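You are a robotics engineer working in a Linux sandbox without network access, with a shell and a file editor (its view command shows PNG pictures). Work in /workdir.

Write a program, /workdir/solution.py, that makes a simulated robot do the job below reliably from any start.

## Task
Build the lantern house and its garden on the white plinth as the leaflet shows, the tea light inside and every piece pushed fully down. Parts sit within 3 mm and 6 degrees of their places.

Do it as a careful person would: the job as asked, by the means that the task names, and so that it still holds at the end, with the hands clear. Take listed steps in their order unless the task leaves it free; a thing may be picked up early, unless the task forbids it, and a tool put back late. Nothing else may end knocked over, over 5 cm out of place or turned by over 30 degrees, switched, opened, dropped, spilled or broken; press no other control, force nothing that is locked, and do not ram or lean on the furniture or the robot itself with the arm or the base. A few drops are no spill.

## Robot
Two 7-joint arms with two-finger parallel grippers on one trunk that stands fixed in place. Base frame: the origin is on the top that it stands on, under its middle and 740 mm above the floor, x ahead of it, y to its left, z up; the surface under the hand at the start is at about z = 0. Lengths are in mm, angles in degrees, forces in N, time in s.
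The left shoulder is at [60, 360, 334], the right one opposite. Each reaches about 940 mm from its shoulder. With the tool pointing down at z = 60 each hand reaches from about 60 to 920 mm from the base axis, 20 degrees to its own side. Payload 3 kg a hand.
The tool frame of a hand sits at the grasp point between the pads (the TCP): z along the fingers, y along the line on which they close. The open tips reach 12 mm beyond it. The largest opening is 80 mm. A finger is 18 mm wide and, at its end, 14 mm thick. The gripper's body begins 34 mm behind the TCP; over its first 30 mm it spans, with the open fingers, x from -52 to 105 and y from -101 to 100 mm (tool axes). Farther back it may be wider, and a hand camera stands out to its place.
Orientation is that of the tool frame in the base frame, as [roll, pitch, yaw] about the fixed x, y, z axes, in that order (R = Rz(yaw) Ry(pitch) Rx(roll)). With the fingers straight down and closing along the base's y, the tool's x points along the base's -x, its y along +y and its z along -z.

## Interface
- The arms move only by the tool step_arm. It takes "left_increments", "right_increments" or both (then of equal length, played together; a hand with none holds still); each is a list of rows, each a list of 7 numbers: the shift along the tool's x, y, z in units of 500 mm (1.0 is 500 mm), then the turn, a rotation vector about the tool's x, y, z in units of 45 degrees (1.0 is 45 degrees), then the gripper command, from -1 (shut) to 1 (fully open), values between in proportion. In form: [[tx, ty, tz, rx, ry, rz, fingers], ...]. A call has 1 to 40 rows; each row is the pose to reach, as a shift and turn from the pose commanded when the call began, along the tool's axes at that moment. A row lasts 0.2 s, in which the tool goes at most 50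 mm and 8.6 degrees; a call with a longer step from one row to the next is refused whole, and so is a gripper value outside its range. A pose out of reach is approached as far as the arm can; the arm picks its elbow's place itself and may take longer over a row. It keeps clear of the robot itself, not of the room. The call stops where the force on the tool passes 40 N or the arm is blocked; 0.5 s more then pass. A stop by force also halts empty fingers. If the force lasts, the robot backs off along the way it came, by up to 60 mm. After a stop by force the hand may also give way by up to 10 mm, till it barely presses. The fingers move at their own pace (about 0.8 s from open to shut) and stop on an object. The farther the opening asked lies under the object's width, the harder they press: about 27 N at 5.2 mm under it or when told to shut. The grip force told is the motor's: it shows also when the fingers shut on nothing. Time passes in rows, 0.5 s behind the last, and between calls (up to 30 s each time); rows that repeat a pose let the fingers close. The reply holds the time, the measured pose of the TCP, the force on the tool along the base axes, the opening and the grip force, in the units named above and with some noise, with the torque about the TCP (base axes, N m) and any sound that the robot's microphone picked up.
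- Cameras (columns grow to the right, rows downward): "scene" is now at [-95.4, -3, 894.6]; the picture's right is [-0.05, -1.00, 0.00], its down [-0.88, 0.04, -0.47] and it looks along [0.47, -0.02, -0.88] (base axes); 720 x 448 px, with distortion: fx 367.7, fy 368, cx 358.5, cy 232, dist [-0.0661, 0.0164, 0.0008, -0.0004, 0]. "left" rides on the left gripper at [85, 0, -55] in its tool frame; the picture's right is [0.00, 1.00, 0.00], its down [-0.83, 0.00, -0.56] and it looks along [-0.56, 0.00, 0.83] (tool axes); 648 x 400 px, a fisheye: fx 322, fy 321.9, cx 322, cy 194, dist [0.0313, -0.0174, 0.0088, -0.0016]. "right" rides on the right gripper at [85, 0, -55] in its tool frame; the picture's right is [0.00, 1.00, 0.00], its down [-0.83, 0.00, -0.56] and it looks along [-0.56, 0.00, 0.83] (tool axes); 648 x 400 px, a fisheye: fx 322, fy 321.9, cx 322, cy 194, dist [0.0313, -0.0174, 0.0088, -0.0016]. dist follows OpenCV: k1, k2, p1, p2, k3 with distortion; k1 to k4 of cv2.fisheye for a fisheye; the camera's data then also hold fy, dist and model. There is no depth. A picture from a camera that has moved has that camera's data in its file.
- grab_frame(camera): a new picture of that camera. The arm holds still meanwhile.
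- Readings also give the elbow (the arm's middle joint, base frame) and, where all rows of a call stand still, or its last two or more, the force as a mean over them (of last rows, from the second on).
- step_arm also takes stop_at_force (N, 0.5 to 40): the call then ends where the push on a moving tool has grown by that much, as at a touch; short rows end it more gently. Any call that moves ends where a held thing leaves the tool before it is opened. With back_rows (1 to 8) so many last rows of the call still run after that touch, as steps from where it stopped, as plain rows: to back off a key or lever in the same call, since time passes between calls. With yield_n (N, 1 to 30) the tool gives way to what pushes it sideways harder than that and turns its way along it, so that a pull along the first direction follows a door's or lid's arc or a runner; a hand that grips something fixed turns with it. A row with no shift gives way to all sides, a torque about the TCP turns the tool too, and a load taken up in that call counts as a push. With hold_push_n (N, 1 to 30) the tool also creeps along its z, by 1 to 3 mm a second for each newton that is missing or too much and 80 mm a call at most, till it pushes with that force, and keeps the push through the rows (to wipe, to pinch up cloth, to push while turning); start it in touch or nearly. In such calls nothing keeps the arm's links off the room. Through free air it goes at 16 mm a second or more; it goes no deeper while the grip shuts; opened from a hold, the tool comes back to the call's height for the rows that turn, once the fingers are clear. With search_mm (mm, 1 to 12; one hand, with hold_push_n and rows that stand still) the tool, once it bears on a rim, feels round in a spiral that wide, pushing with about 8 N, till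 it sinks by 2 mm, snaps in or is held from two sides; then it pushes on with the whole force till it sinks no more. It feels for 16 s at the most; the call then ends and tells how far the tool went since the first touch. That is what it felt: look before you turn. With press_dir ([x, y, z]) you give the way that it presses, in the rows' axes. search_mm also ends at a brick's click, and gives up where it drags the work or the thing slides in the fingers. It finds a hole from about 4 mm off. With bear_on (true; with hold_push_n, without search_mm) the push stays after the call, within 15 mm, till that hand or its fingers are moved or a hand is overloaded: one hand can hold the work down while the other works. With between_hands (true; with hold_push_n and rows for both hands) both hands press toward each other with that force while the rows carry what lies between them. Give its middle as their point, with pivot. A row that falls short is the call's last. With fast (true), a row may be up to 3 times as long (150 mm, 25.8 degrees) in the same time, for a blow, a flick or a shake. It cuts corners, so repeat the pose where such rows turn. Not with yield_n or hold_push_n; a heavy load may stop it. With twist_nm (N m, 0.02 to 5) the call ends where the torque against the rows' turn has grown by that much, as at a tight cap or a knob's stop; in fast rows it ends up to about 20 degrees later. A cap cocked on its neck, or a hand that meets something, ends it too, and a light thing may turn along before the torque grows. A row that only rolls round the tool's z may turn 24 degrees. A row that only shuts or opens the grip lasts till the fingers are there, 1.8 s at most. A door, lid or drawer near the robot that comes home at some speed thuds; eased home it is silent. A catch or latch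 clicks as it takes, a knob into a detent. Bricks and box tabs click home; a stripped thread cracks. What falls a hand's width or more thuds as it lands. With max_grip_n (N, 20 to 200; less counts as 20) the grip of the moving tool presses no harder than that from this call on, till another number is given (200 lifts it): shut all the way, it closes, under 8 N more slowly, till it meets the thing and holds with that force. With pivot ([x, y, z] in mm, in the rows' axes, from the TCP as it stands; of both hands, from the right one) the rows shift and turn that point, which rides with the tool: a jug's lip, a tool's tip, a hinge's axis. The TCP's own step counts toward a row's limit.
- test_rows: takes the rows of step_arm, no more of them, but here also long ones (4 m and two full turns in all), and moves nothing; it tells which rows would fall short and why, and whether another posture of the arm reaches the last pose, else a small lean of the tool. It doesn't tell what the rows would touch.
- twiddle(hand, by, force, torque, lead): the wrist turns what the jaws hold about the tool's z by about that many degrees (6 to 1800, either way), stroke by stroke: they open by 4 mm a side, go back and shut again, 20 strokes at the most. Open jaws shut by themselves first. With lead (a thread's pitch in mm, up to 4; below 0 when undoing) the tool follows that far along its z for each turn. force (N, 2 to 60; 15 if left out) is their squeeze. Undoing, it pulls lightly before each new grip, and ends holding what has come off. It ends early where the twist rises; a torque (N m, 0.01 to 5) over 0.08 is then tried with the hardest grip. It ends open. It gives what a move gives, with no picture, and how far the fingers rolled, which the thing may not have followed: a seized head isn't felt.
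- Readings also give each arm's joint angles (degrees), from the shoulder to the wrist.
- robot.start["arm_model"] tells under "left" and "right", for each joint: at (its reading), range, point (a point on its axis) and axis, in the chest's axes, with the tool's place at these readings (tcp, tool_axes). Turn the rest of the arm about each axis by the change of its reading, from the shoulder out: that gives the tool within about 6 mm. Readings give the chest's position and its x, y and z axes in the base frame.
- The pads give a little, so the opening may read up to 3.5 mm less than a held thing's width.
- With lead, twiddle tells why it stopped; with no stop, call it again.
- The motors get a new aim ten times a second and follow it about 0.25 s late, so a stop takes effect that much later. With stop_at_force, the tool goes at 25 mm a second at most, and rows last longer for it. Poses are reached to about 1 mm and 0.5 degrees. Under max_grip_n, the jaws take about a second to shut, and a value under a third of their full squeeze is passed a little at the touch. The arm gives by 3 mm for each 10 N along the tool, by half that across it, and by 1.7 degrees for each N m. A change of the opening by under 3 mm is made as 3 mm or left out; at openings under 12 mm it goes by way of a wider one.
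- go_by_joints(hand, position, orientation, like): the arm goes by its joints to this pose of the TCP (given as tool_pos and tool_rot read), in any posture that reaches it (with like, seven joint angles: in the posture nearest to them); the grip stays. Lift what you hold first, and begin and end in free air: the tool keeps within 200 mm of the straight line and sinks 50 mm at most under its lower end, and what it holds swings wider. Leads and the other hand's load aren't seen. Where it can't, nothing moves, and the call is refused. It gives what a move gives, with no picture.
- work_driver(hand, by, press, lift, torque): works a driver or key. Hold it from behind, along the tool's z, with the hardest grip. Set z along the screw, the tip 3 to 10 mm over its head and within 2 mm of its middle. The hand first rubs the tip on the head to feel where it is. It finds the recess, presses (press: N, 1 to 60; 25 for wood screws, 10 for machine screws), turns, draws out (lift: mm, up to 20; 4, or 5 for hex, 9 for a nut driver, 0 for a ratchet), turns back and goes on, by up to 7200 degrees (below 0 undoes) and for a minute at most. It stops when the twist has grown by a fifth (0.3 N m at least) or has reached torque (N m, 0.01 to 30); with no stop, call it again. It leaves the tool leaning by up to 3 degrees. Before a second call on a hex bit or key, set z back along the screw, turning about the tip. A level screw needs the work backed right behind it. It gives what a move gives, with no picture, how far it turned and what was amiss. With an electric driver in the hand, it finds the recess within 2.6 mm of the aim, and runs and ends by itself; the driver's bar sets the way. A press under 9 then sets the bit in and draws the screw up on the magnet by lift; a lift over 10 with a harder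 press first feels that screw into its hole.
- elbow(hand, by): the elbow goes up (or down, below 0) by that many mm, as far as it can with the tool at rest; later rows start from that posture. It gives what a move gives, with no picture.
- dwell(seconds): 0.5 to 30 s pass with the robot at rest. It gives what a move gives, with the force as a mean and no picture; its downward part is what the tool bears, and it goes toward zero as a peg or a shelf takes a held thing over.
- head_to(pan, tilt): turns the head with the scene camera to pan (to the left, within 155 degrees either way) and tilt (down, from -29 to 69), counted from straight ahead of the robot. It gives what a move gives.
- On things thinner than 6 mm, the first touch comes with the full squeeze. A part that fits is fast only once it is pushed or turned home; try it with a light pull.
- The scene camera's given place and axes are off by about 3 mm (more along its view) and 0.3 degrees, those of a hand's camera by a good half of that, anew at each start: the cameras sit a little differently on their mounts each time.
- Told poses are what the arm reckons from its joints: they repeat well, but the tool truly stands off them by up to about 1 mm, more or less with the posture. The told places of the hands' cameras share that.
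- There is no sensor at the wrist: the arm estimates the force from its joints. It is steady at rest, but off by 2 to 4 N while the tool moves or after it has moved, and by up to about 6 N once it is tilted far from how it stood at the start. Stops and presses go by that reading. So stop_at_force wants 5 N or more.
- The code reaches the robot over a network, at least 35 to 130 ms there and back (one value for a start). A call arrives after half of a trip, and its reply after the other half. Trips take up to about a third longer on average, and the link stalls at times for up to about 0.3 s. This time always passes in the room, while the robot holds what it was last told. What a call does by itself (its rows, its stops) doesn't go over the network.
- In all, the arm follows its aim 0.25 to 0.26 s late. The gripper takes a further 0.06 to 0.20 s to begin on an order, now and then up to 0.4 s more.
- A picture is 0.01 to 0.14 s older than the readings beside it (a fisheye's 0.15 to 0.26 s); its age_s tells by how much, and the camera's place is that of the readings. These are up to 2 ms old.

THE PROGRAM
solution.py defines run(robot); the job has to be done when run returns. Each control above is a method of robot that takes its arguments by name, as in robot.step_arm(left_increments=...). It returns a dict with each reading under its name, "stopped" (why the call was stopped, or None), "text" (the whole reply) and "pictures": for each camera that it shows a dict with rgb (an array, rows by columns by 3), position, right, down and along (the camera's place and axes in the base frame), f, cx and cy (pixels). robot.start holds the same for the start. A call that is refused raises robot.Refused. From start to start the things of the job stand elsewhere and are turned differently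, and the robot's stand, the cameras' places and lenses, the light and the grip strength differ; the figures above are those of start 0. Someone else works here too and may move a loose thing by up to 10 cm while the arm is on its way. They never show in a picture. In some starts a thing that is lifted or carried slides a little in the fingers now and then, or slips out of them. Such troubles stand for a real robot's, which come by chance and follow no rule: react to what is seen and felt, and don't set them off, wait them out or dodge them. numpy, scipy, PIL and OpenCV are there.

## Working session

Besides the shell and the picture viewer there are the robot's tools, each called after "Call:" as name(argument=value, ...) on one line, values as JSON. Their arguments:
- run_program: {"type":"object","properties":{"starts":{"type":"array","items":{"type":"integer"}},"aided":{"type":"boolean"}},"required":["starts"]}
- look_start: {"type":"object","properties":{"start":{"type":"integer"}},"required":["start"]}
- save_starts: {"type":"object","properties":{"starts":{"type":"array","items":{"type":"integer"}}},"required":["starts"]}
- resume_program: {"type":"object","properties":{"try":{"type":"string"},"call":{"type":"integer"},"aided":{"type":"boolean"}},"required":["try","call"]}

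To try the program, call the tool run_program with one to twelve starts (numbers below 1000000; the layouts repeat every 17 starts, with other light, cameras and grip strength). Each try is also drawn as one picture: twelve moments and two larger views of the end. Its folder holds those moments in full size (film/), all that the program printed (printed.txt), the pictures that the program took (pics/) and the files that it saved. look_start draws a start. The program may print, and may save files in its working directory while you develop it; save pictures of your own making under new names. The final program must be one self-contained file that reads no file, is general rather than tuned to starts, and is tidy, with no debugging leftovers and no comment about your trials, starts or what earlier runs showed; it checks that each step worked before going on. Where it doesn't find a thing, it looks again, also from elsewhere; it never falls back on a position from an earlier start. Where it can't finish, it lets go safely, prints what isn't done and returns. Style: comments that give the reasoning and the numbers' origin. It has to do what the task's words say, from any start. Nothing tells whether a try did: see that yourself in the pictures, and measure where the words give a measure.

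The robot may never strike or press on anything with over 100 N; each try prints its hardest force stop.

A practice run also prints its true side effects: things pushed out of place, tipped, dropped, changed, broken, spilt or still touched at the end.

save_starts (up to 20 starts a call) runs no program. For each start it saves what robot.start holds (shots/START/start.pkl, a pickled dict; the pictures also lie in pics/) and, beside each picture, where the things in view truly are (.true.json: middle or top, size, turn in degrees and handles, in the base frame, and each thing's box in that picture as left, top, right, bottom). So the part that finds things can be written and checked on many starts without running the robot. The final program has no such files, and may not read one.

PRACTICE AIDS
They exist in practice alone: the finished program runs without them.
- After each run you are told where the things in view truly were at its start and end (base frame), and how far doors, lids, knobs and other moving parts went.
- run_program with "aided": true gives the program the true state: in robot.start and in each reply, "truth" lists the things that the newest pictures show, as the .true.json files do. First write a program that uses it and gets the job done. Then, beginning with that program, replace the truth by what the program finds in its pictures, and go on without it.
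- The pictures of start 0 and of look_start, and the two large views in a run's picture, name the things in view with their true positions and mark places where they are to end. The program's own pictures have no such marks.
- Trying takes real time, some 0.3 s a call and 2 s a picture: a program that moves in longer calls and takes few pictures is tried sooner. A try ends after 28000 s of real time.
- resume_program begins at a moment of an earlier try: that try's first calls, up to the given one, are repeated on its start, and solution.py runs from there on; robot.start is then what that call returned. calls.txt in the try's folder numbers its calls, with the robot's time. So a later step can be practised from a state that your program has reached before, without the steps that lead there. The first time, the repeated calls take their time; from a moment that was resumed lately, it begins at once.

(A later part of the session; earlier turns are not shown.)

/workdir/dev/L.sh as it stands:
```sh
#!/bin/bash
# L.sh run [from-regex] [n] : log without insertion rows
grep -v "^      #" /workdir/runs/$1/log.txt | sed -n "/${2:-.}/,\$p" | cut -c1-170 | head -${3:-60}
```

View /tmp/v.png

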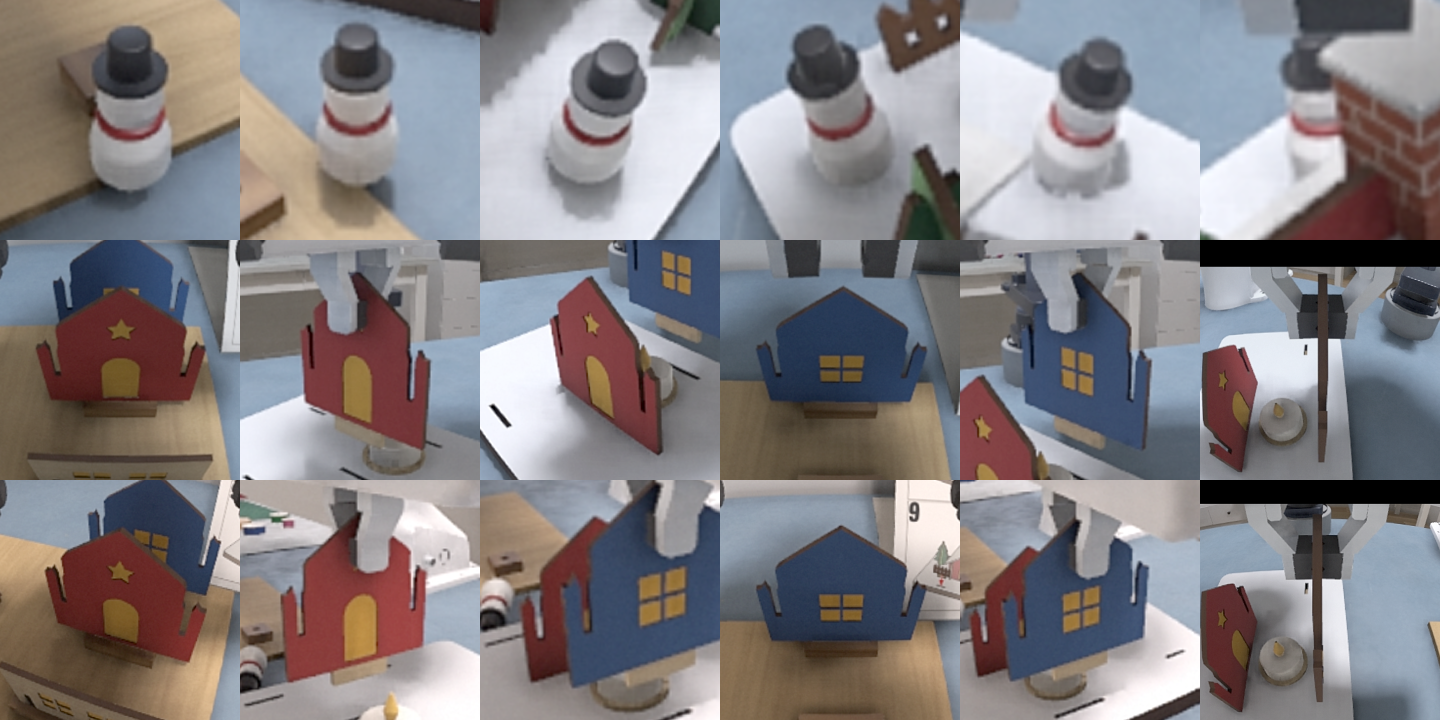

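Call:
run_program(starts=[61,64,65,60,55,67,51,53,54,59,63,66], aided=true)

```text
start 61: the program ran to its end; ended at 1076 s after 511 calls; force stops 0; side effects: none; picture: runs/032_start61/film.png
truly, at the start (base frame, mm): house plinth middle [234.0, -103.0, 11.0], turned -86.0 degrees; battery tea light middle [167.0, 162.0, 24.0], turned 172.0 degrees; door gable middle [390.0, 145.0, 62.0], turned -90.0 degrees; window gable middle [455.0, 145.0, 62.0], turned -90.0 degrees; side wall middle [260.0, 145.0, 36.0], turned -90.0 degrees; dark fir half middle [325.0, 275.0, 47.0], turned -90.0 degrees; pale fir half middle [390.0, -485.0, 48.0], turned -90.0 degrees; picket fence middle [260.0, -485.0, 28.0], turned -90.0 degrees; side wall middle [325.0, 145.0, 36.0], turned -90.0 degrees; dark fir half middle [390.0, 275.0, 47.0], turned -90.0 degrees; pale fir half middle [450.0, -485.0, 48.0], turned -90.0 degrees; picket fence middle [320.0, -485.0, 28.0], turned -90.0 degrees; house roof middle [390.0, -360.0, 41.0], turned -90.0 degrees; brick chimney middle [505.0, -507.0, 12.0], turned -4.0 degrees; wooden snowman middle [301.0, -290.0, 42.0], turned 74.0 degrees; house leaflet middle [580.0, -105.0, 133.0], turned -90.0 degrees
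truly, at the end (base frame, mm): house plinth middle [234.0, -103.0, 11.0], turned -86.0 degrees; door gable middle [220.0, -104.0, 60.0], turned -86.0 degrees; window gable middle [292.0, -100.0, 60.0], turned -86.0 degrees; side wall middle [259.0, -142.0, 46.0], turned -176.0 degrees; dark fir half middle [325.0, 275.0, 47.0], turned -90.0 degrees; pale fir half middle [390.0, -485.0, 48.0], turned -90.0 degrees; picket fence middle [260.0, -485.0, 28.0], turned -90.0 degrees; dark fir half middle [390.0, 275.0, 47.0], turned -90.0 degrees; pale fir half middle [450.0, -485.0, 48.0], turned -90.0 degrees; picket fence middle [320.0, -485.0, 28.0], turned -90.0 degrees; house roof middle [256.0, -102.0, 103.0], turned -86.0 degrees; brick chimney middle [326.0, -926.0, 12.0], turned 35.0 degrees; wooden snowman middle [301.0, -290.0, 42.0], turned 74.0 degrees; parts board middle [330.0, -410.0, 10.0], turned -90.0 degrees
the right arm did not arrive (stopped (right hand): the held thing left t
there was no room to grip the chimney.
there was no room to grip the chimney.
there was no room to grip the chimney.
there was no room to grip the chimney.
there was no room to grip the chimney.
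Stopped, as there was no room to grip the chimney. Not done: chimney, dark fir half, dark fir half, pale fir half, pale

start 64: the program ran to its end; ended at 1474 s after 771 calls; force stops 0; side effects: none; picture: runs/032_start64/film.png
truly, at the start (base frame, mm): house plinth middle [246.0, -112.0, 11.0], turned -173.0 degrees; battery tea light middle [209.0, 236.0, 27.0], turned -177.0 degrees; door gable middle [390.0, 195.0, 62.0], turned -90.0 degrees; window gable middle [455.0, 195.0, 62.0], turned -90.0 degrees; side wall middle [260.0, 195.0, 36.0], turned -90.0 degrees; dark fir half middle [325.0, 325.0, 47.0], turned -90.0 degrees; pale fir half middle [403.0, -484.0, 48.0], turned -86.0 degrees; picket fence middle [273.0, -493.0, 28.0], turned -86.0 degrees; side wall middle [325.0, 195.0, 36.0], turned -90.0 degrees; dark fir half middle [390.0, 325.0, 47.0], turned -90.0 degrees; pale fir half middle [463.0, -480.0, 48.0], turned -86.0 degrees; picket fence middle [333.0, -489.0, 28.0], turned -86.0 degrees; house roof middle [370.0, -362.0, 41.0], turned -109.0 degrees; brick chimney middle [262.0, -393.0, 30.0], turned -86.0 degrees; wooden snowman middle [257.0, -329.0, 43.0], turned -86.0 degrees; house leaflet middle [580.0, -55.0, 133.0], turned -90.0 degrees
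truly, at the end (base frame, mm): house plinth middle [246.0, -112.0, 11.0], turned -173.0 degrees; window gable middle [253.0, -170.0, 60.0], turned -173.0 degrees; side wall middle [209.0, -139.0, 46.0], turned 97.0 degrees; dark fir half middle [150.0, -165.0, 45.0], turned 7.0 degrees; pale fir half middle [150.0, -165.0, 58.0], turned 97.0 degrees; picket fence middle [190.0, -51.0, 26.0], turned -173.0 degrees; side wall middle [288.0, -129.0, 46.0], turned -83.0 degrees; dark fir half middle [352.0, -139.0, 45.0], turned -173.0 degrees; pale fir half middle [352.0, -139.0, 58.0], turned 97.0 degrees; picket fence middle [285.0, -39.0, 26.0], turned 7.0 degrees; house roof middle [249.0, -134.0, 103.0], turned 7.0 degrees; brick chimney middle [249.0, -134.0, 134.0], turned -173.0 degrees; wooden snowman middle [138.0, -90.0, 42.0], turned 172.0 degrees; parts board middle [338.0, -413.0, 10.0], turned -86.0 degrees
The lantern house and its garden are built.

start 65: the program ran to its end; ended at 1310 s after 648 calls; force stops 0; side effects: none; picture: runs/032_start65/film.png
truly, at the start (base frame, mm): house plinth middle [256.0, -65.0, 11.0], turned -16.0 degrees; battery tea light middle [152.0, 110.0, 19.0], turned 176.0 degrees; door gable middle [403.0, 257.0, 62.0], turned -90.0 degrees; window gable middle [468.0, 257.0, 62.0], turned -90.0 degrees; side wall middle [273.0, 258.0, 36.0], turned -90.0 degrees; dark fir half middle [339.0, 388.0, 47.0], turned -90.0 degrees; pale fir half middle [390.0, -435.0, 48.0], turned -90.0 degrees; picket fence middle [260.0, -435.0, 28.0], turned -90.0 degrees; side wall middle [338.0, 258.0, 36.0], turned -90.0 degrees; dark fir half middle [404.0, 387.0, 47.0], turned -90.0 degrees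; pale fir half middle [450.0, -435.0, 48.0], turned -90.0 degrees; picket fence middle [320.0, -435.0, 28.0], turned -90.0 degrees; house roof middle [390.0, -285.0, 41.0], turned 31.0 degrees; brick chimney middle [327.0, -513.0, 12.0], turned 91.0 degrees; wooden snowman middle [258.0, -338.0, 21.0], turned 6.0 degrees; house leaflet middle [588.0, -61.0, 133.0], turned -89.0 degrees
truly, at the end (base frame, mm): house plinth middle [257.0, -65.0, 11.0], turned -16.0 degrees; door gable middle [253.0, -78.0, 60.0], turned 164.0 degrees; window gable middle [272.0, -9.0, 60.0], turned -16.0 degrees; side wall middle [301.0, -54.0, 46.0], turned -106.0 degrees; dark fir half middle [366.0, -54.0, 45.0], turned -16.0 degrees; pale fir half middle [366.0, -53.0, 58.0], turned -106.0 degrees; picket fence middle [285.0, -143.0, 26.0], turned 164.0 degrees; side wall middle [224.0, -33.0, 46.0], turned -106.0 degrees; dark fir half middle [169.0, 1.0, 45.0], turned -16.0 degrees; pale fir half middle [169.0, 1.0, 58.0], turned -106.0 degrees; picket fence middle [192.0, -118.0, 26.0], turned -16.0 degrees; house roof middle [263.0, -43.0, 103.0], turned -16.0 degrees; brick chimney middle [263.0, -43.0, 134.0], turned -16.0 degrees; wooden snowman middle [349.0, -127.0, 42.0], turned 124.0 degrees; parts board middle [330.0, -360.0, 10.0], turned -90.0 degrees; parts board middle [345.0, 313.0, 10.0], turned -91.0 degrees
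The lantern house and its garden are built.

start 60: the program ran to its end; ended at 1239 s after 648 calls; force stops 0; side effects: none; picture: runs/032_start60/film.png
truly, at the start (base frame, mm): house plinth middle [279.0, 101.0, 11.0], turned -145.0 degrees; battery tea light middle [245.0, 504.0, 27.0], turned -22.0 degrees; door gable middle [436.0, 397.0, 62.0], turned -99.0 degrees; window gable middle [501.0, 388.0, 62.0], turned -99.0 degrees; side wall middle [308.0, 417.0, 36.0], turned -99.0 degrees; dark fir half middle [392.0, 536.0, 47.0], turned -99.0 degrees; pale fir half middle [440.0, -285.0, 48.0], turned -90.0 degrees; picket fence middle [310.0, -285.0, 28.0], turned -90.0 degrees; side wall middle [372.0, 407.0, 36.0], turned -99.0 degrees; dark fir half middle [456.0, 526.0, 47.0], turned -99.0 degrees; pale fir half middle [500.0, -285.0, 48.0], turned -90.0 degrees; picket fence middle [370.0, -285.0, 28.0], turned -90.0 degrees; house roof middle [440.0, -160.0, 41.0], turned -90.0 degrees; brick chimney middle [356.0, -216.0, 30.0], turned -147.0 degrees; wooden snowman middle [295.0, -213.0, 21.0], turned 177.0 degrees; house leaflet middle [630.0, 95.0, 133.0], turned -90.0 degrees
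truly, at the end (base frame, mm): house plinth middle [279.0, 100.0, 11.0], turned -145.0 degrees; door gable middle [271.0, 112.0, 60.0], turned -145.0 degrees; window gable middle [313.0, 53.0, 60.0], turned -145.0 degrees; side wall middle [259.0, 59.0, 46.0], turned -55.0 degrees; dark fir half middle [219.0, 9.0, 45.0], turned 35.0 degrees; pale fir half middle [219.0, 9.0, 58.0], turned -55.0 degrees; picket fence middle [201.0, 128.0, 26.0], turned 35.0 degrees; side wall middle [325.0, 105.0, 46.0], turned 125.0 degrees; dark fir half middle [386.0, 126.0, 45.0], turned -145.0 degrees; pale fir half middle [386.0, 126.0, 58.0], turned 126.0 degrees; picket fence middle [280.0, 184.0, 26.0], turned -145.0 degrees; house roof middle [292.0, 82.0, 103.0], turned -145.0 degrees; brick chimney middle [292.0, 82.0, 134.0], turned -145.0 degrees; wooden snowman middle [173.0, 69.0, 42.0], turned 5.0 degrees; parts board middle [386.0, 461.0, 10.0], turned -99.0 degrees
the chimney has moved.
The lantern house and its garden are built.

start 55: the program ran to its end; ended at 1231 s after 651 calls; force stops 0; side effects: none; picture: runs/032_start55/film.png
truly, at the start (base frame, mm): house plinth middle [247.0, -53.0, 11.0], turned 179.0 degrees; battery tea light middle [167.0, 158.0, 24.0], turned -115.0 degrees; door gable middle [389.0, 194.0, 62.0], turned -90.0 degrees; window gable middle [454.0, 194.0, 62.0], turned -90.0 degrees; side wall middle [259.0, 193.0, 36.0], turned -90.0 degrees; dark fir half middle [323.0, 323.0, 47.0], turned -90.0 degrees; pale fir half middle [390.0, -435.0, 48.0], turned -90.0 degrees; picket fence middle [260.0, -435.0, 28.0], turned -90.0 degrees; side wall middle [324.0, 193.0, 36.0], turned -90.0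 degrees; dark fir half middle [388.0, 324.0, 47.0], turned -90.0 degrees; pale fir half middle [450.0, -435.0, 48.0], turned -90.0 degrees; picket fence middle [320.0, -435.0, 28.0], turned -90.0 degrees; house roof middle [390.0, -310.0, 41.0], turned -90.0 degrees; brick chimney middle [506.0, -429.0, 12.0], turned 111.0 degrees; wooden snowman middle [283.0, -224.0, 34.0], turned -120.0 degrees; house leaflet middle [580.0, -55.0, 133.0], turned -90.0 degrees
truly, at the end (base frame, mm): house plinth middle [247.0, -52.0, 11.0], turned 179.0 degrees; door gable middle [247.0, -38.0, 60.0], turned -1.0 degrees; window gable middle [246.0, -110.0, 60.0], turned 179.0 degrees; side wall middle [206.0, -74.0, 46.0], turned -91.0 degrees; dark fir half middle [144.0, -90.0, 45.0], turned -1.0 degrees; pale fir half middle [144.0, -90.0, 58.0], turned 89.0 degrees; picket fence middle [200.0, 17.0, 26.0], turned -1.0 degrees; side wall middle [286.0, -76.0, 46.0], turned -91.0 degrees; dark fir half middle [348.0, -95.0, 45.0], turned 179.0 degrees; pale fir half middle [348.0, -95.0, 58.0], turned 89.0 degrees; picket fence middle [296.0, 15.0, 26.0], turned 179.0 degrees; house roof middle [246.0, -74.0, 103.0], turned 179.0 degrees; brick chimney middle [246.0, -74.0, 134.0], turned -1.0 degrees; wooden snowman middle [143.0, -15.0, 42.0], turned -143.0 degrees; parts board middle [330.0, -360.0, 10.0], turned -90.0 degrees
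The lantern house and its garden are built.

start 67: the program ran to its end; ended at 766 s after 396 calls; force stops 0; side effects: none; picture: runs/032_start67/film.png
truly, at the start (base frame, mm): house plinth middle [263.0, 27.0, 11.0], turned 15.0 degrees; battery tea light middle [215.0, 238.0, 23.0], turned 129.0 degrees; door gable middle [440.0, 245.0, 62.0], turned -90.0 degrees; window gable middle [505.0, 245.0, 62.0], turned -90.0 degrees; side wall middle [310.0, 245.0, 36.0], turned -90.0 degrees; dark fir half middle [375.0, 375.0, 47.0], turned -90.0 degrees; pale fir half middle [440.0, -385.0, 48.0], turned -90.0 degrees; picket fence middle [310.0, -385.0, 28.0], turned -90.0 degrees; side wall middle [375.0, 245.0, 36.0], turned -90.0 degrees; dark fir half middle [440.0, 375.0, 47.0], turned -90.0 degrees; pale fir half middle [500.0, -385.0, 48.0], turned -90.0 degrees; picket fence middle [370.0, -385.0, 28.0], turned -90.0 degrees; house roof middle [449.0, -241.0, 41.0], turned -104.0 degrees; brick chimney middle [334.0, -464.0, 12.0], turned -93.0 degrees; wooden snowman middle [500.0, -505.0, 13.0], turned 180.0 degrees; house leaflet middle [630.0, -5.0, 133.0], turned -90.0 degrees
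truly, at the end (base frame, mm): house plinth middle [263.0, 26.0, 11.0], turned 15.0 degrees; door gable middle [266.0, 13.0, 60.0], turned -165.0 degrees; window gable middle [248.0, 83.0, 60.0], turned -165.0 degrees; side wall middle [296.0, 58.0, 46.0], turned -75.0 degrees; dark fir half middle [351.0, 92.0, 45.0], turned 15.0 degrees; pale fir half middle [440.0, -385.0, 48.0], turned -90.0 degrees; picket fence middle [310.0, -385.0, 28.0], turned -90.0 degrees; side wall middle [218.0, 38.0, 46.0], turned -75.0 degrees; dark fir half middle [153.0, 39.0, 45.0], turned 15.0 degrees; pale fir half middle [500.0, -385.0, 48.0], turned -90.0 degrees; picket fence middle [370.0, -385.0, 28.0], turned -90.0 degrees; house roof middle [257.0, 48.0, 103.0], turned -165.0 degrees; brick chimney middle [257.0, 48.0, 134.0], turned -165.0 degrees; wooden snowman middle [500.0, -505.0, 13.0], turned 180.0 degrees; parts board middle [380.0, -310.0, 10.0], turned -90.0 degrees
the left arm finds no free way.
the left arm finds no free way.
the left arm finds no free way.
the left arm finds no free way.
the left arm finds no free way.
the left arm finds no free way.
Stopped, as the left arm finds no free way. Not done: pale fir half, pale fir half, picket fence, picket fence, snowman.

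start 51: the program ran to its end; ended at 1230 s after 665 calls; force stops 0; side effects: none; picture: runs/032_start51/film.png
truly, at the start (base frame, mm): house plinth middle [409.0, 40.0, 11.0], turned -89.0 degrees; battery tea light middle [175.0, 249.0, 19.0], turned 171.0 degrees; door gable middle [440.0, 295.0, 62.0], turned -90.0 degrees; window gable middle [505.0, 295.0, 62.0], turned -90.0 degrees; side wall middle [310.0, 295.0, 36.0], turned -90.0 degrees; dark fir half middle [375.0, 425.0, 47.0], turned -90.0 degrees; pale fir half middle [440.0, -335.0, 48.0], turned -90.0 degrees; picket fence middle [310.0, -335.0, 28.0], turned -90.0 degrees; side wall middle [375.0, 295.0, 36.0], turned -90.0 degrees; dark fir half middle [440.0, 425.0, 47.0], turned -90.0 degrees; pale fir half middle [500.0, -335.0, 48.0], turned -90.0 degrees; picket fence middle [370.0, -335.0, 28.0], turned -90.0 degrees; house roof middle [429.0, -200.0, 41.0], turned 50.0 degrees; brick chimney middle [314.0, -252.0, 30.0], turned -168.0 degrees; wooden snowman middle [317.0, -137.0, 42.0], turned 46.0 degrees; house leaflet middle [630.0, 45.0, 133.0], turned -90.0 degrees
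truly, at the end (base frame, mm): house plinth middle [410.0, 41.0, 11.0], turned -89.0 degrees; door gable middle [396.0, 41.0, 60.0], turned -89.0 degrees; window gable middle [468.0, 42.0, 60.0], turned 91.0 degrees; side wall middle [432.0, 1.0, 46.0], turned -179.0 degrees; dark fir half middle [451.0, -61.0, 45.0], turned 91.0 degrees; pale fir half middle [451.0, -60.0, 58.0], turned -178.0 degrees; picket fence middle [342.0, -8.0, 26.0], turned 91.0 degrees; side wall middle [431.0, 81.0, 46.0], turned -179.0 degrees; dark fir half middle [449.0, 144.0, 45.0], turned -89.0 degrees; pale fir half middle [449.0, 144.0, 58.0], turned -179.0 degrees; picket fence middle [341.0, 88.0, 26.0], turned -89.0 degrees; house roof middle [431.0, 41.0, 103.0], turned 91.0 degrees; brick chimney middle [431.0, 42.0, 134.0], turned -89.0 degrees; wooden snowman middle [376.0, -64.0, 42.0], turned 42.0 degrees; parts board middle [380.0, 350.0, 10.0], turned -90.0 degrees; parts board middle [380.0, -260.0, 10.0], turned -90.0 degrees
the right arm did not arrive (stopped (right hand): the held thing left t
The lantern house and its garden are built.

start 53: the program ran to its end; ended at 1371 s after 702 calls; force stops 0; side effects: none; picture: runs/032_start53/film.png
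truly, at the start (base frame, mm): house plinth middle [284.0, -58.0, 11.0], turned -15.0 degrees; battery tea light middle [200.0, 239.0, 27.0], turned 177.0 degrees; door gable middle [390.0, 195.0, 62.0], turned -90.0 degrees; window gable middle [455.0, 195.0, 62.0], turned -90.0 degrees; side wall middle [260.0, 195.0, 36.0], turned -90.0 degrees; dark fir half middle [325.0, 325.0, 47.0], turned -90.0 degrees; pale fir half middle [390.0, -435.0, 48.0], turned -90.0 degrees; picket fence middle [260.0, -435.0, 28.0], turned -90.0 degrees; side wall middle [325.0, 195.0, 36.0], turned -90.0 degrees; dark fir half middle [390.0, 325.0, 47.0], turned -90.0 degrees; pale fir half middle [450.0, -435.0, 48.0], turned -90.0 degrees; picket fence middle [320.0, -435.0, 28.0], turned -90.0 degrees; house roof middle [374.0, -287.0, 41.0], turned -73.0 degrees; brick chimney middle [255.0, -335.0, 30.0], turned -90.0 degrees; wooden snowman middle [291.0, -427.0, 42.0], turned 175.0 degrees; house leaflet middle [586.0, -55.0, 133.0], turned -91.0 degrees
truly, at the end (base frame, mm): house plinth middle [285.0, -58.0, 11.0], turned -15.0 degrees; door gable middle [281.0, -71.0, 60.0], turned -15.0 degrees; window gable middle [300.0, -2.0, 60.0], turned -15.0 degrees; side wall middle [330.0, -47.0, 46.0], turned -105.0 degrees; dark fir half middle [394.0, -46.0, 45.0], turned -15.0 degrees; pale fir half middle [394.0, -46.0, 58.0], turned -106.0 degrees; picket fence middle [313.0, -136.0, 26.0], turned -15.0 degrees; side wall middle [252.0, -26.0, 46.0], turned -105.0 degrees; dark fir half middle [197.0, 8.0, 45.0], turned -15.0 degrees; pale fir half middle [197.0, 8.0, 58.0], turned 75.0 degrees; picket fence middle [221.0, -111.0, 26.0], turned 165.0 degrees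; house roof middle [291.0, -37.0, 103.0], turned -15.0 degrees; brick chimney middle [291.0, -37.0, 134.0], turned -15.0 degrees; wooden snowman middle [377.0, -119.0, 42.0], turned 134.0 degrees; parts board middle [329.0, -360.0, 10.0], turned -90.0 degrees
The lantern house and its garden are built.

start 54: the program ran to its end; ended at 1168 s after 616 calls; force stops 0; side effects: none; picture: runs/032_start54/film.png
truly, at the start (base frame, mm): house plinth middle [299.0, -50.0, 11.0], turned -93.0 degrees; battery tea light middle [187.0, 193.0, 27.0], turned 91.0 degrees; door gable middle [390.0, 195.0, 62.0], turned -90.0 degrees; window gable middle [455.0, 195.0, 62.0], turned -90.0 degrees; side wall middle [260.0, 195.0, 36.0], turned -90.0 degrees; dark fir half middle [325.0, 325.0, 47.0], turned -90.0 degrees; pale fir half middle [390.0, -435.0, 48.0], turned -90.0 degrees; picket fence middle [260.0, -435.0, 28.0], turned -90.0 degrees; side wall middle [325.0, 195.0, 36.0], turned -90.0 degrees; dark fir half middle [390.0, 325.0, 47.0], turned -90.0 degrees; pale fir half middle [450.0, -435.0, 48.0], turned -90.0 degrees; picket fence middle [320.0, -435.0, 28.0], turned -90.0 degrees; house roof middle [390.0, -310.0, 41.0], turned -90.0 degrees; brick chimney middle [255.0, -335.0, 30.0], turned -90.0 degrees; wooden snowman middle [283.0, -265.0, 42.0], turned 167.0 degrees; house leaflet middle [580.0, -55.0, 133.0], turned -90.0 degrees
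truly, at the end (base frame, mm): house plinth middle [299.0, -50.0, 11.0], turned -93.0 degrees; door gable middle [285.0, -49.0, 60.0], turned -93.0 degrees; window gable middle [357.0, -53.0, 60.0], turned -93.0 degrees; side wall middle [319.0, -91.0, 46.0], turned 177.0 degrees; dark fir half middle [334.0, -154.0, 45.0], turned -93.0 degrees; pale fir half middle [334.0, -154.0, 58.0], turned 177.0 degrees; picket fence middle [229.0, -94.0, 26.0], turned -93.0 degrees; dark fir half middle [344.0, 50.0, 45.0], turned 87.0 degrees; pale fir half middle [344.0, 50.0, 58.0], turned 177.0 degrees; picket fence middle [233.0, 1.0, 26.0], turned -93.0 degrees; house roof middle [321.0, -51.0, 103.0], turned -93.0 degrees; brick chimney middle [321.0, -51.0, 134.0], turned -93.0 degrees; wooden snowman middle [259.0, -153.0, 42.0], turned 165.0 degrees; parts board middle [330.0, -360.0, 10.0], turned -90.0 degrees
The lantern house and its garden are built.

start 59: the program ran to its end; ended at 1180 s after 628 calls; force stops 0; side effects: none; picture: runs/032_start59/film.png
truly, at the start (base frame, mm): house plinth middle [352.0, 33.0, 11.0], turned -86.0 degrees; battery tea light middle [274.0, 258.0, 27.0], turned 88.0 degrees; door gable middle [440.0, 295.0, 62.0], turned -90.0 degrees; window gable middle [505.0, 295.0, 62.0], turned -90.0 degrees; side wall middle [310.0, 295.0, 36.0], turned -90.0 degrees; dark fir half middle [375.0, 425.0, 47.0], turned -90.0 degrees; pale fir half middle [440.0, -335.0, 48.0], turned -90.0 degrees; picket fence middle [310.0, -335.0, 28.0], turned -90.0 degrees; side wall middle [375.0, 295.0, 36.0], turned -90.0 degrees; dark fir half middle [440.0, 425.0, 47.0], turned -90.0 degrees; pale fir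 half middle [500.0, -335.0, 48.0], turned -90.0 degrees; picket fence middle [370.0, -335.0, 28.0], turned -90.0 degrees; house roof middle [440.0, -210.0, 41.0], turned -90.0 degrees; brick chimney middle [347.0, -217.0, 30.0], turned 100.0 degrees; wooden snowman middle [346.0, -161.0, 42.0], turned 158.0 degrees; house leaflet middle [630.0, 45.0, 133.0], turned -90.0 degrees
truly, at the end (base frame, mm): house plinth middle [352.0, 33.0, 11.0], turned -86.0 degrees; door gable middle [339.0, 31.0, 60.0], turned -85.0 degrees; window gable middle [410.0, 37.0, 60.0], turned 95.0 degrees; side wall middle [378.0, -5.0, 46.0], turned -176.0 degrees; dark fir half middle [400.0, -66.0, 45.0], turned 95.0 degrees; pale fir half middle [400.0, -66.0, 58.0], turned -175.0 degrees; picket fence middle [288.0, -20.0, 26.0], turned -86.0 degrees; side wall middle [371.0, 74.0, 46.0], turned -176.0 degrees; dark fir half middle [384.0, 137.0, 45.0], turned -86.0 degrees; pale fir half middle [384.0, 137.0, 58.0], turned -176.0 degrees; picket fence middle [281.0, 75.0, 26.0], turned -85.0 degrees; house roof middle [373.0, 34.0, 103.0], turned -86.0 degrees; brick chimney middle [374.0, 34.0, 134.0], turned 94.0 degrees; wooden snowman middle [325.0, -75.0, 42.0], turned 161.0 degrees; parts board middle [380.0, 350.0, 10.0], turned -90.0 degrees; parts board middle [380.0, -260.0, 10.0], turned -90.0 degrees
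The lantern house and its garden are built.

start 63: the program ran to its end; ended at 739 s after 152 calls; force stops 0; side effects: none; picture: runs/032_start63/film.png
truly, at the start (base frame, mm): house plinth middle [343.0, -87.0, 11.0], turned 6.0 degrees; battery tea light middle [132.0, 231.0, 19.0], turned 127.0 degrees; door gable middle [440.0, 145.0, 62.0], turned -90.0 degrees; window gable middle [505.0, 145.0, 62.0], turned -90.0 degrees; side wall middle [310.0, 145.0, 36.0], turned -90.0 degrees; dark fir half middle [375.0, 275.0, 47.0], turned -90.0 degrees; pale fir half middle [440.0, -485.0, 48.0], turned -90.0 degrees; picket fence middle [310.0, -485.0, 28.0], turned -90.0 degrees; side wall middle [375.0, 145.0, 36.0], turned -90.0 degrees; dark fir half middle [440.0, 275.0, 47.0], turned -90.0 degrees; pale fir half middle [500.0, -485.0, 48.0], turned -90.0 degrees; picket fence middle [370.0, -485.0, 28.0], turned -90.0 degrees; house roof middle [440.0, -360.0, 41.0], turned -90.0 degrees; brick chimney middle [529.0, -387.0, 30.0], turned -88.0 degrees; wooden snowman middle [316.0, -352.0, 42.0], turned 76.0 degrees; house leaflet middle [639.0, -105.0, 133.0], turned -90.0 degrees
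truly, at the end (base frame, mm): house plinth middle [343.0, -87.0, 11.0], turned 6.0 degrees; battery tea light middle [132.0, 231.0, 19.0], turned 127.0 degrees; door gable middle [440.0, 145.0, 62.0], turned -90.0 degrees; window gable middle [505.0, 145.0, 62.0], turned -90.0 degrees; side wall middle [310.0, 145.0, 36.0], turned -90.0 degrees; dark fir half middle [375.0, 275.0, 47.0], turned -90.0 degrees; pale fir half middle [440.0, -485.0, 48.0], turned -90.0 degrees; picket fence middle [310.0, -485.0, 28.0], turned -90.0 degrees; side wall middle [375.0, 145.0, 36.0], turned -90.0 degrees; dark fir half middle [440.0, 275.0, 47.0], turned -90.0 degrees; pale fir half middle [500.0, -485.0, 48.0], turned -90.0 degrees; picket fence middle [370.0, -485.0, 28.0], turned -90.0 degrees; house roof middle [440.0, -360.0, 41.0], turned -90.0 degrees; brick chimney middle [529.0, -387.0, 30.0], turned -88.0 degrees; wooden snowman middle [316.0, -352.0, 42.0], turned 76.0 degrees; parts board middle [380.0, -410.0, 10.0], turned -90.0 degrees
there was no room to grip the tea light.
there was no room to grip the tea light.
there was no room to grip the tea light.
there was no room to grip the tea light.
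there was no room to grip the tea light.
there was no room to grip the tea light.
Stopped, as there was no room to grip the tea light. Not done: tea light, door gable, window gable, side wall, side wall

start 66: the program ran to its end; ended at 1297 s after 692 calls; force stops 1, the hardest at 40 N; side effects: none; picture: runs/032_start66/film.png
truly, at the start (base frame, mm): house plinth middle [296.0, 82.0, 11.0], turned -88.0 degrees; battery tea light middle [193.0, 426.0, 27.0], turned -35.0 degrees; door gable middle [390.0, 345.0, 62.0], turned -90.0 degrees; window gable middle [455.0, 345.0, 62.0], turned -90.0 degrees; side wall middle [260.0, 345.0, 36.0], turned -90.0 degrees; dark fir half middle [325.0, 475.0, 47.0], turned -90.0 degrees; pale fir half middle [390.0, -285.0, 48.0], turned -90.0 degrees; picket fence middle [260.0, -285.0, 28.0], turned -90.0 degrees; side wall middle [325.0, 345.0, 36.0], turned -90.0 degrees; dark fir half middle [390.0, 475.0, 47.0], turned -90.0 degrees; pale fir half middle [450.0, -285.0, 48.0], turned -90.0 degrees; picket fence middle [320.0, -285.0, 28.0], turned -90.0 degrees; house roof middle [390.0, -160.0, 41.0], turned -90.0 degrees; brick chimney middle [274.0, -198.0, 30.0], turned -114.0 degrees; wooden snowman middle [255.0, -120.0, 43.0], turned -90.0 degrees; house leaflet middle [580.0, 95.0, 133.0], turned -90.0 degrees
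truly, at the end (base frame, mm): house plinth middle [300.0, 84.0, 11.0], turned -88.0 degrees; door gable middle [286.0, 83.0, 60.0], turned -88.0 degrees; window gable middle [357.0, 86.0, 60.0], turned -88.0 degrees; side wall middle [323.0, 45.0, 46.0], turned 2.0 degrees; dark fir half middle [344.0, -16.0, 45.0], turned 92.0 degrees; pale fir half middle [344.0, -16.0, 58.0], turned 3.0 degrees; picket fence middle [234.0, 33.0, 26.0], turned 93.0 degrees; side wall middle [320.0, 125.0, 46.0], turned -178.0 degrees; dark fir half middle [335.0, 188.0, 45.0], turned -88.0 degrees; pale fir half middle [336.0, 188.0, 58.0], turned -177.0 degrees; picket fence middle [230.0, 129.0, 26.0], turned -88.0 degrees; house roof middle [321.0, 85.0, 103.0], turned -88.0 degrees; brick chimney middle [321.0, 85.0, 134.0], turned -88.0 degrees; wooden snowman middle [269.0, -23.0, 42.0], turned -86.0 degrees; parts board middle [330.0, 400.0, 10.0], turned -90.0 degrees
the picket fence is not to be made out in the fingers.
The lantern house and its garden are built.
```

```bash
cd /workdir; ls -la solution.py dev/e_job.py dev/d_motion.py | cut -c25-; echo ---61; dev/L.sh 032_start61 'chimney t=' 26 | grep -v "^  pass"; echo ---67; dev/L.sh 032_start67 'dark fir half t=' 60 | grep -v "^  pass" | sed -n '8,26p'; echo ---63; dev/L.sh 032_start63 'tea light t=' 9
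```

```text
  23759 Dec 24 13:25 dev/d_motion.py
  37496 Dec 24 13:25 dev/e_job.py
 121850 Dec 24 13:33 solution.py
---61
== #273 chimney t=511.2 cpu=128
  locate* chimney [280, 283] True [s0.75 c0.83 g0.70 e0.82] [ 504.4 -507.1   11.6] yaw 86 lean 88 TRUE d [-0.4 -0.1 -0.4] tilt 88 [5.6 5.6 4.9] 2.3s
  locate chimney [280, 283] True [s0.74 c0.82 g0.69 e0.82] [ 504.4 -507.1   11.5] yaw 86 lean 88 TRUE d [-0.4 -0.1 -0.5] tilt 88 [5.6] 0.2s
  plan 16.2 ('right', 25, 45, 70, 2) 0.6s
  locate chimney [280, 283, 288] True [s0.74 c0.81 g0.60 e0.83] [ 504.2 -506.8   11.7] yaw 86 lean 88 TRUE d [-0.6  0.2 -0.3] tilt 88 [5.3] 0.2s
  #291 take w 24.7 [s0.69 c0.77 g0.36 e0.86]
    #294 go_by_joints ['heard: thud, thud', 'stopped (right hand): the held thing left the tool; the commanded pose is now the measured one']
Trying again, as the right arm did not arrive (stopped (right hand): the held thing left the tool; the commanded pose is now the measured one).
== #294 chimney t=545.0 cpu=136
  locate* chimney [298, 301] False [s0.03 c0.80 g-0.16 e0.50] [ 419.7 -659.6  160.3] yaw -103 lean 94 TRUE d [ 93.9 266.4 148.3] tilt 88 [2.6 2.4 2.3] 5.9s
  locate* chimney [306, 309] False [s0.09 c0.67 g0.18 e0.70] [ 230.1 -127.1   30.8] yaw -55 lean 90 TRUE d [-96.1 798.8  18.8] tilt 88 [3.7 3.6 3.4] 5.9s
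  locate* chimney [313, 317] False [s0.18 c0.73 g0.00 e0.74] [516.5 -46.5  28.4] yaw 103 lean 37 TRUE d [190.5 879.4  16.6] tilt 88 [3.7 3.7 3.4] 5.8s
  locate* chimney [320] True [s0.32 c0.95 g-0.01 e0.65] [514.   59.1  13.7] yaw 14 lean 83 TRUE d [187.8 985.    1.7] tilt 88 [3.4 3.4 2.7] 0.9s
  locate* chimney [323, 325] False [s0.08 c0.95 g0.35 e0.54] [562.1  46.3 104.5] yaw -179 lean 167 TRUE d [236.1 972.4  92.3] tilt 88 [3.5 3.5 3.3] 6.0s
  locate* chimney [328, 331] True [s0.33 c0.85 g0.11 e0.56] [ 357.2 -674.7   74. ] yaw 69 lean 164 TRUE d [ 31.3 251.3  61.8] tilt 88 [3.2 4.3 4.2] 5.9s
  locate* chimney [335, 338] False [s0.12 c0.84 g0.24 e0.70] [ 523.4 -157.4   38.7] yaw -123 lean 96 TRUE d [197.6 768.5  26.7] tilt 88 [3.9 3.9 3.8] 5.8s
  locate* chimney [342, 345] True [s0.46 c0.87 g0.12 e0.64] [520.3 -27.1  23.1] yaw -113 lean 62 TRUE d [194.1 898.9  11.2] tilt 88 [3.7 3.6 3.1] 5.7s
  locate* chimney [350, 353] True [s0.54 c0.70 g0.07 e0.73] [520.7 -25.2  23.2] yaw -58 lean 62 TRUE d [194.5 900.8  11.3] tilt 88 [3.8 3.5 4.3] 6.0s
  locate chimney [350, 353] True [s0.54 c0.72 g0.09 e0.62] [520.5 -25.3  23.2] yaw -58 lean 62 TRUE d [194.3 900.7  11.3] tilt 88 [3.4 2.1] 0.2s
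  locate* chimney [360, 362] True [s0.55 c0.69 g0.08 e0.58] [518.4 -28.7  23.5] yaw 63 lean 59 TRUE d [192.2 897.4  11.6] tilt 88 [2.8 2.8 3.6] 6.0s
  locate chimney [360, 362] True [s0.55 c0.72 g0.11 e0.58] [518.1 -28.9  23.6] yaw 62 lean 59 TRUE d [192.  897.1  11.7] tilt 88 [2.9 1.5] 0.2s
  plan inf None 0.2s
  #362 shove inf None 9.7s
Trying again, as there was no room to grip the chimney.
== #362 chimney t=698.6 cpu=212
  locate* chimney [368, 371] False [s0.11 c0.78 g0.14 e0.61] [560.4 -53.7 104.3] yaw -133 lean 169 TRUE d [234.3 872.3  92.1] tilt 88 [3.3 3.3 3.2] 6.0s
---67
  hold dark fir half [336, 337] [s0.65 c0.90 g0.76 e0.88] [ 1.3 -0.2 -0.6 -0.1 -0.  -0.1] w 3.6 TRUE d [1.2 0.4 0.1] tilt 0 dyaw -0.0
  confirm dark fir half [346, 347] True [s0.88 c0.87 g0.78 e0.87] [ 0.1  0.1 -0.1 -0.   0.  -0.5] 0.2 TRUE d [ 1.6  0.3 -0. ] tilt 0 dyaw -0.6
== #348 dark fir half t=636.8 cpu=123
  locate dark fir half [356] True [s0.88 c0.82 g0.70 e0.68] [ 0.   0.6  0.1  0.   0.  -0.8] 0.6 TRUE d [ 0.7 -0.3 -0.1] tilt 0 dyaw -0.8
  plan 8.4 ('right', 4, 24, 15, 2) 5.4s
  locate dark fir half [356, 363] True [s0.88 c0.82 g0.65 e0.62] [0.2 0.1 0.2 0.  0.  0.1] 0.3 TRUE d [ 1.3  1.  -0.1] tilt 0 dyaw 0.1
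  #366 take w 4.0 [s0.48 c0.86 g0.31 e0.59]
    #372 test_rows ['every row is in reach']
    #373 REFUSED go_by_joints: it found no way there; nothing moved
REFUSED left [ -9.9 -40.8  -7.2 145.6  -5.   74.9   0.6] [ 42.6 -67.4  -0.6 132.6  17.5  62.1  45.1] [  1.9  14.7  68.3 149.   -2.6  34.1  57.9]
    #379 go_by_joints ["stopped (left hand): the arm was blocked (arm near the robot's body); the commanded pose is now the measured o"]
  aim left False 27.3s
  hold dark fir half [381] [s0.50 c0.88 g0.63 e0.90] [-1.5  0.6 -0.5 -0.   0.9 -0. ] w 4.0 TRUE d [0.2 0.8 0.5] tilt 0 dyaw -0.0
    #384 step_arm ['stopped in row 3 (right hand): the force on the tool changed by as much as was asked; the commanded pose now l']
    #386 step_arm ['the right tool went since the first touch: [-2.3, -1.6, -11.3]', 'stopped in row 3 (right hand): it sank and bears again, or is held from two sides; t
  locate plinth [392] False [s0.20 c0.94 g0.11 e0.88] [263.7  27.9  11. ] yaw 15 lean 0 TRUE d [0.7 1.9 0. ] tilt 0 dyaw 0.1 [4.6 4.6] 0.2s
  confirm dark fir half [392] True [s0.48 c0.91 g0.57 e0.94] [-0.2  0.  -0.  -0.  -0.   0.2] 0.2 TRUE d [1.6 1.  0. ] tilt 0 dyaw 0.2
Trying again, as the left arm finds no free way.
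== #396 pale fir half t=765.6 cpu=179
---63
== #43 tea light t=84.2 cpu=31
  aim left True 4.1s
  aim left True 6.7s
  locate* tea light [49, 52] True [s0.79 c0.83 g0.62 e0.93] [132.3 231.5  18.1] yaw -7 lean 1 TRUE d [ 0.3  0.5 -0.9] tilt 0 [6.  6.  3.3] 2.5s
  locate tea light [49, 52] True [s0.78 c0.83 g0.64 e0.94] [132.2 231.9  17.7] yaw -7 lean 1 TRUE d [ 0.2  0.9 -1.3] tilt 0 [6.2] 0.2s
  plan inf None 5.2s
  #52 shove inf None 56.7s
Trying again, as there was no room to grip the tea light.
== #52 tea light t=112.2 cpu=109
```

```bash
cd /workdir; grep -n "passed\|passes\|40 N\|limit\|Trying" runs/032_start66/log.txt | cut -c1-220; echo; grep -n "held thing left" -B4 -A5 runs/032_start51/log.txt | cut -c1-190 | head -16
```

```text
175:    #439 step_arm ['stopped in row 2 (left hand): the force on the tool passed its limit at 40 N (the readings are from after the ']
227:Trying again, as the picket fence is not to be made out in the fingers.

14-  locate tea light [32, 35] True [s0.91 c0.87 g0.71 e0.93] [175.7 251.4  18.9] yaw -13 lean 1 TRUE d [ 0.7  2.4 -0.1] tilt 0 [6.4] 0.1s
15-  plan 5.0 ('right', 38, 58, 15, 2) 21.4s
16-  locate tea light [32, 35, 42] True [s0.93 c0.87 g0.73 e0.91] [175.2 249.9  18.5] yaw -8 lean 1 TRUE d [ 0.2  0.9 -0.5] tilt 0 [6.3] 0.2s
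17-  #45 take w 35.5 [s0.93 c0.91 g0.82 e0.85]
18:    #49 go_by_joints ['stopped (right hand): the held thing left the tool; the commanded pose is now the measured one']
19:Trying again, as the right arm did not arrive (stopped (right hand): the held thing left the tool; the commanded pose is now the measured one).
20-== #49 tea light t=133.6 cpu=59
21-  locate* tea light [55, 58] True [s0.95 c0.88 g0.22 e0.85] [430.4  41.2  37.4] yaw 15 lean 1 TRUE d [0.4 1.2 0.4] tilt 0 [4.8 4.8 3.1] 2.6s
22-  locate tea light [55, 58] True [s0.94 c0.88 g0.21 e0.83] [430.4  41.2  37.4] yaw 23 lean 1 TRUE d [0.4 1.2 0.4] tilt 0 [4.8] 0.2s
23-  locate* tea light [78, 82] True [s0.94 c0.90 g0.23 e0.80] [430.   40.9  37.1] yaw 13 lean 1 TRUE d [0.  0.9 0.1] tilt 0 [4.7 4.6 2.8] 2.4s
24-  locate tea light [78, 82] True [s0.93 c0.91 g0.23 e0.79] [430.1  40.9  37.1] yaw 15 lean 1 TRUE d [0.1 0.9 0.1] tilt 0 [4.7] 0.2s
```

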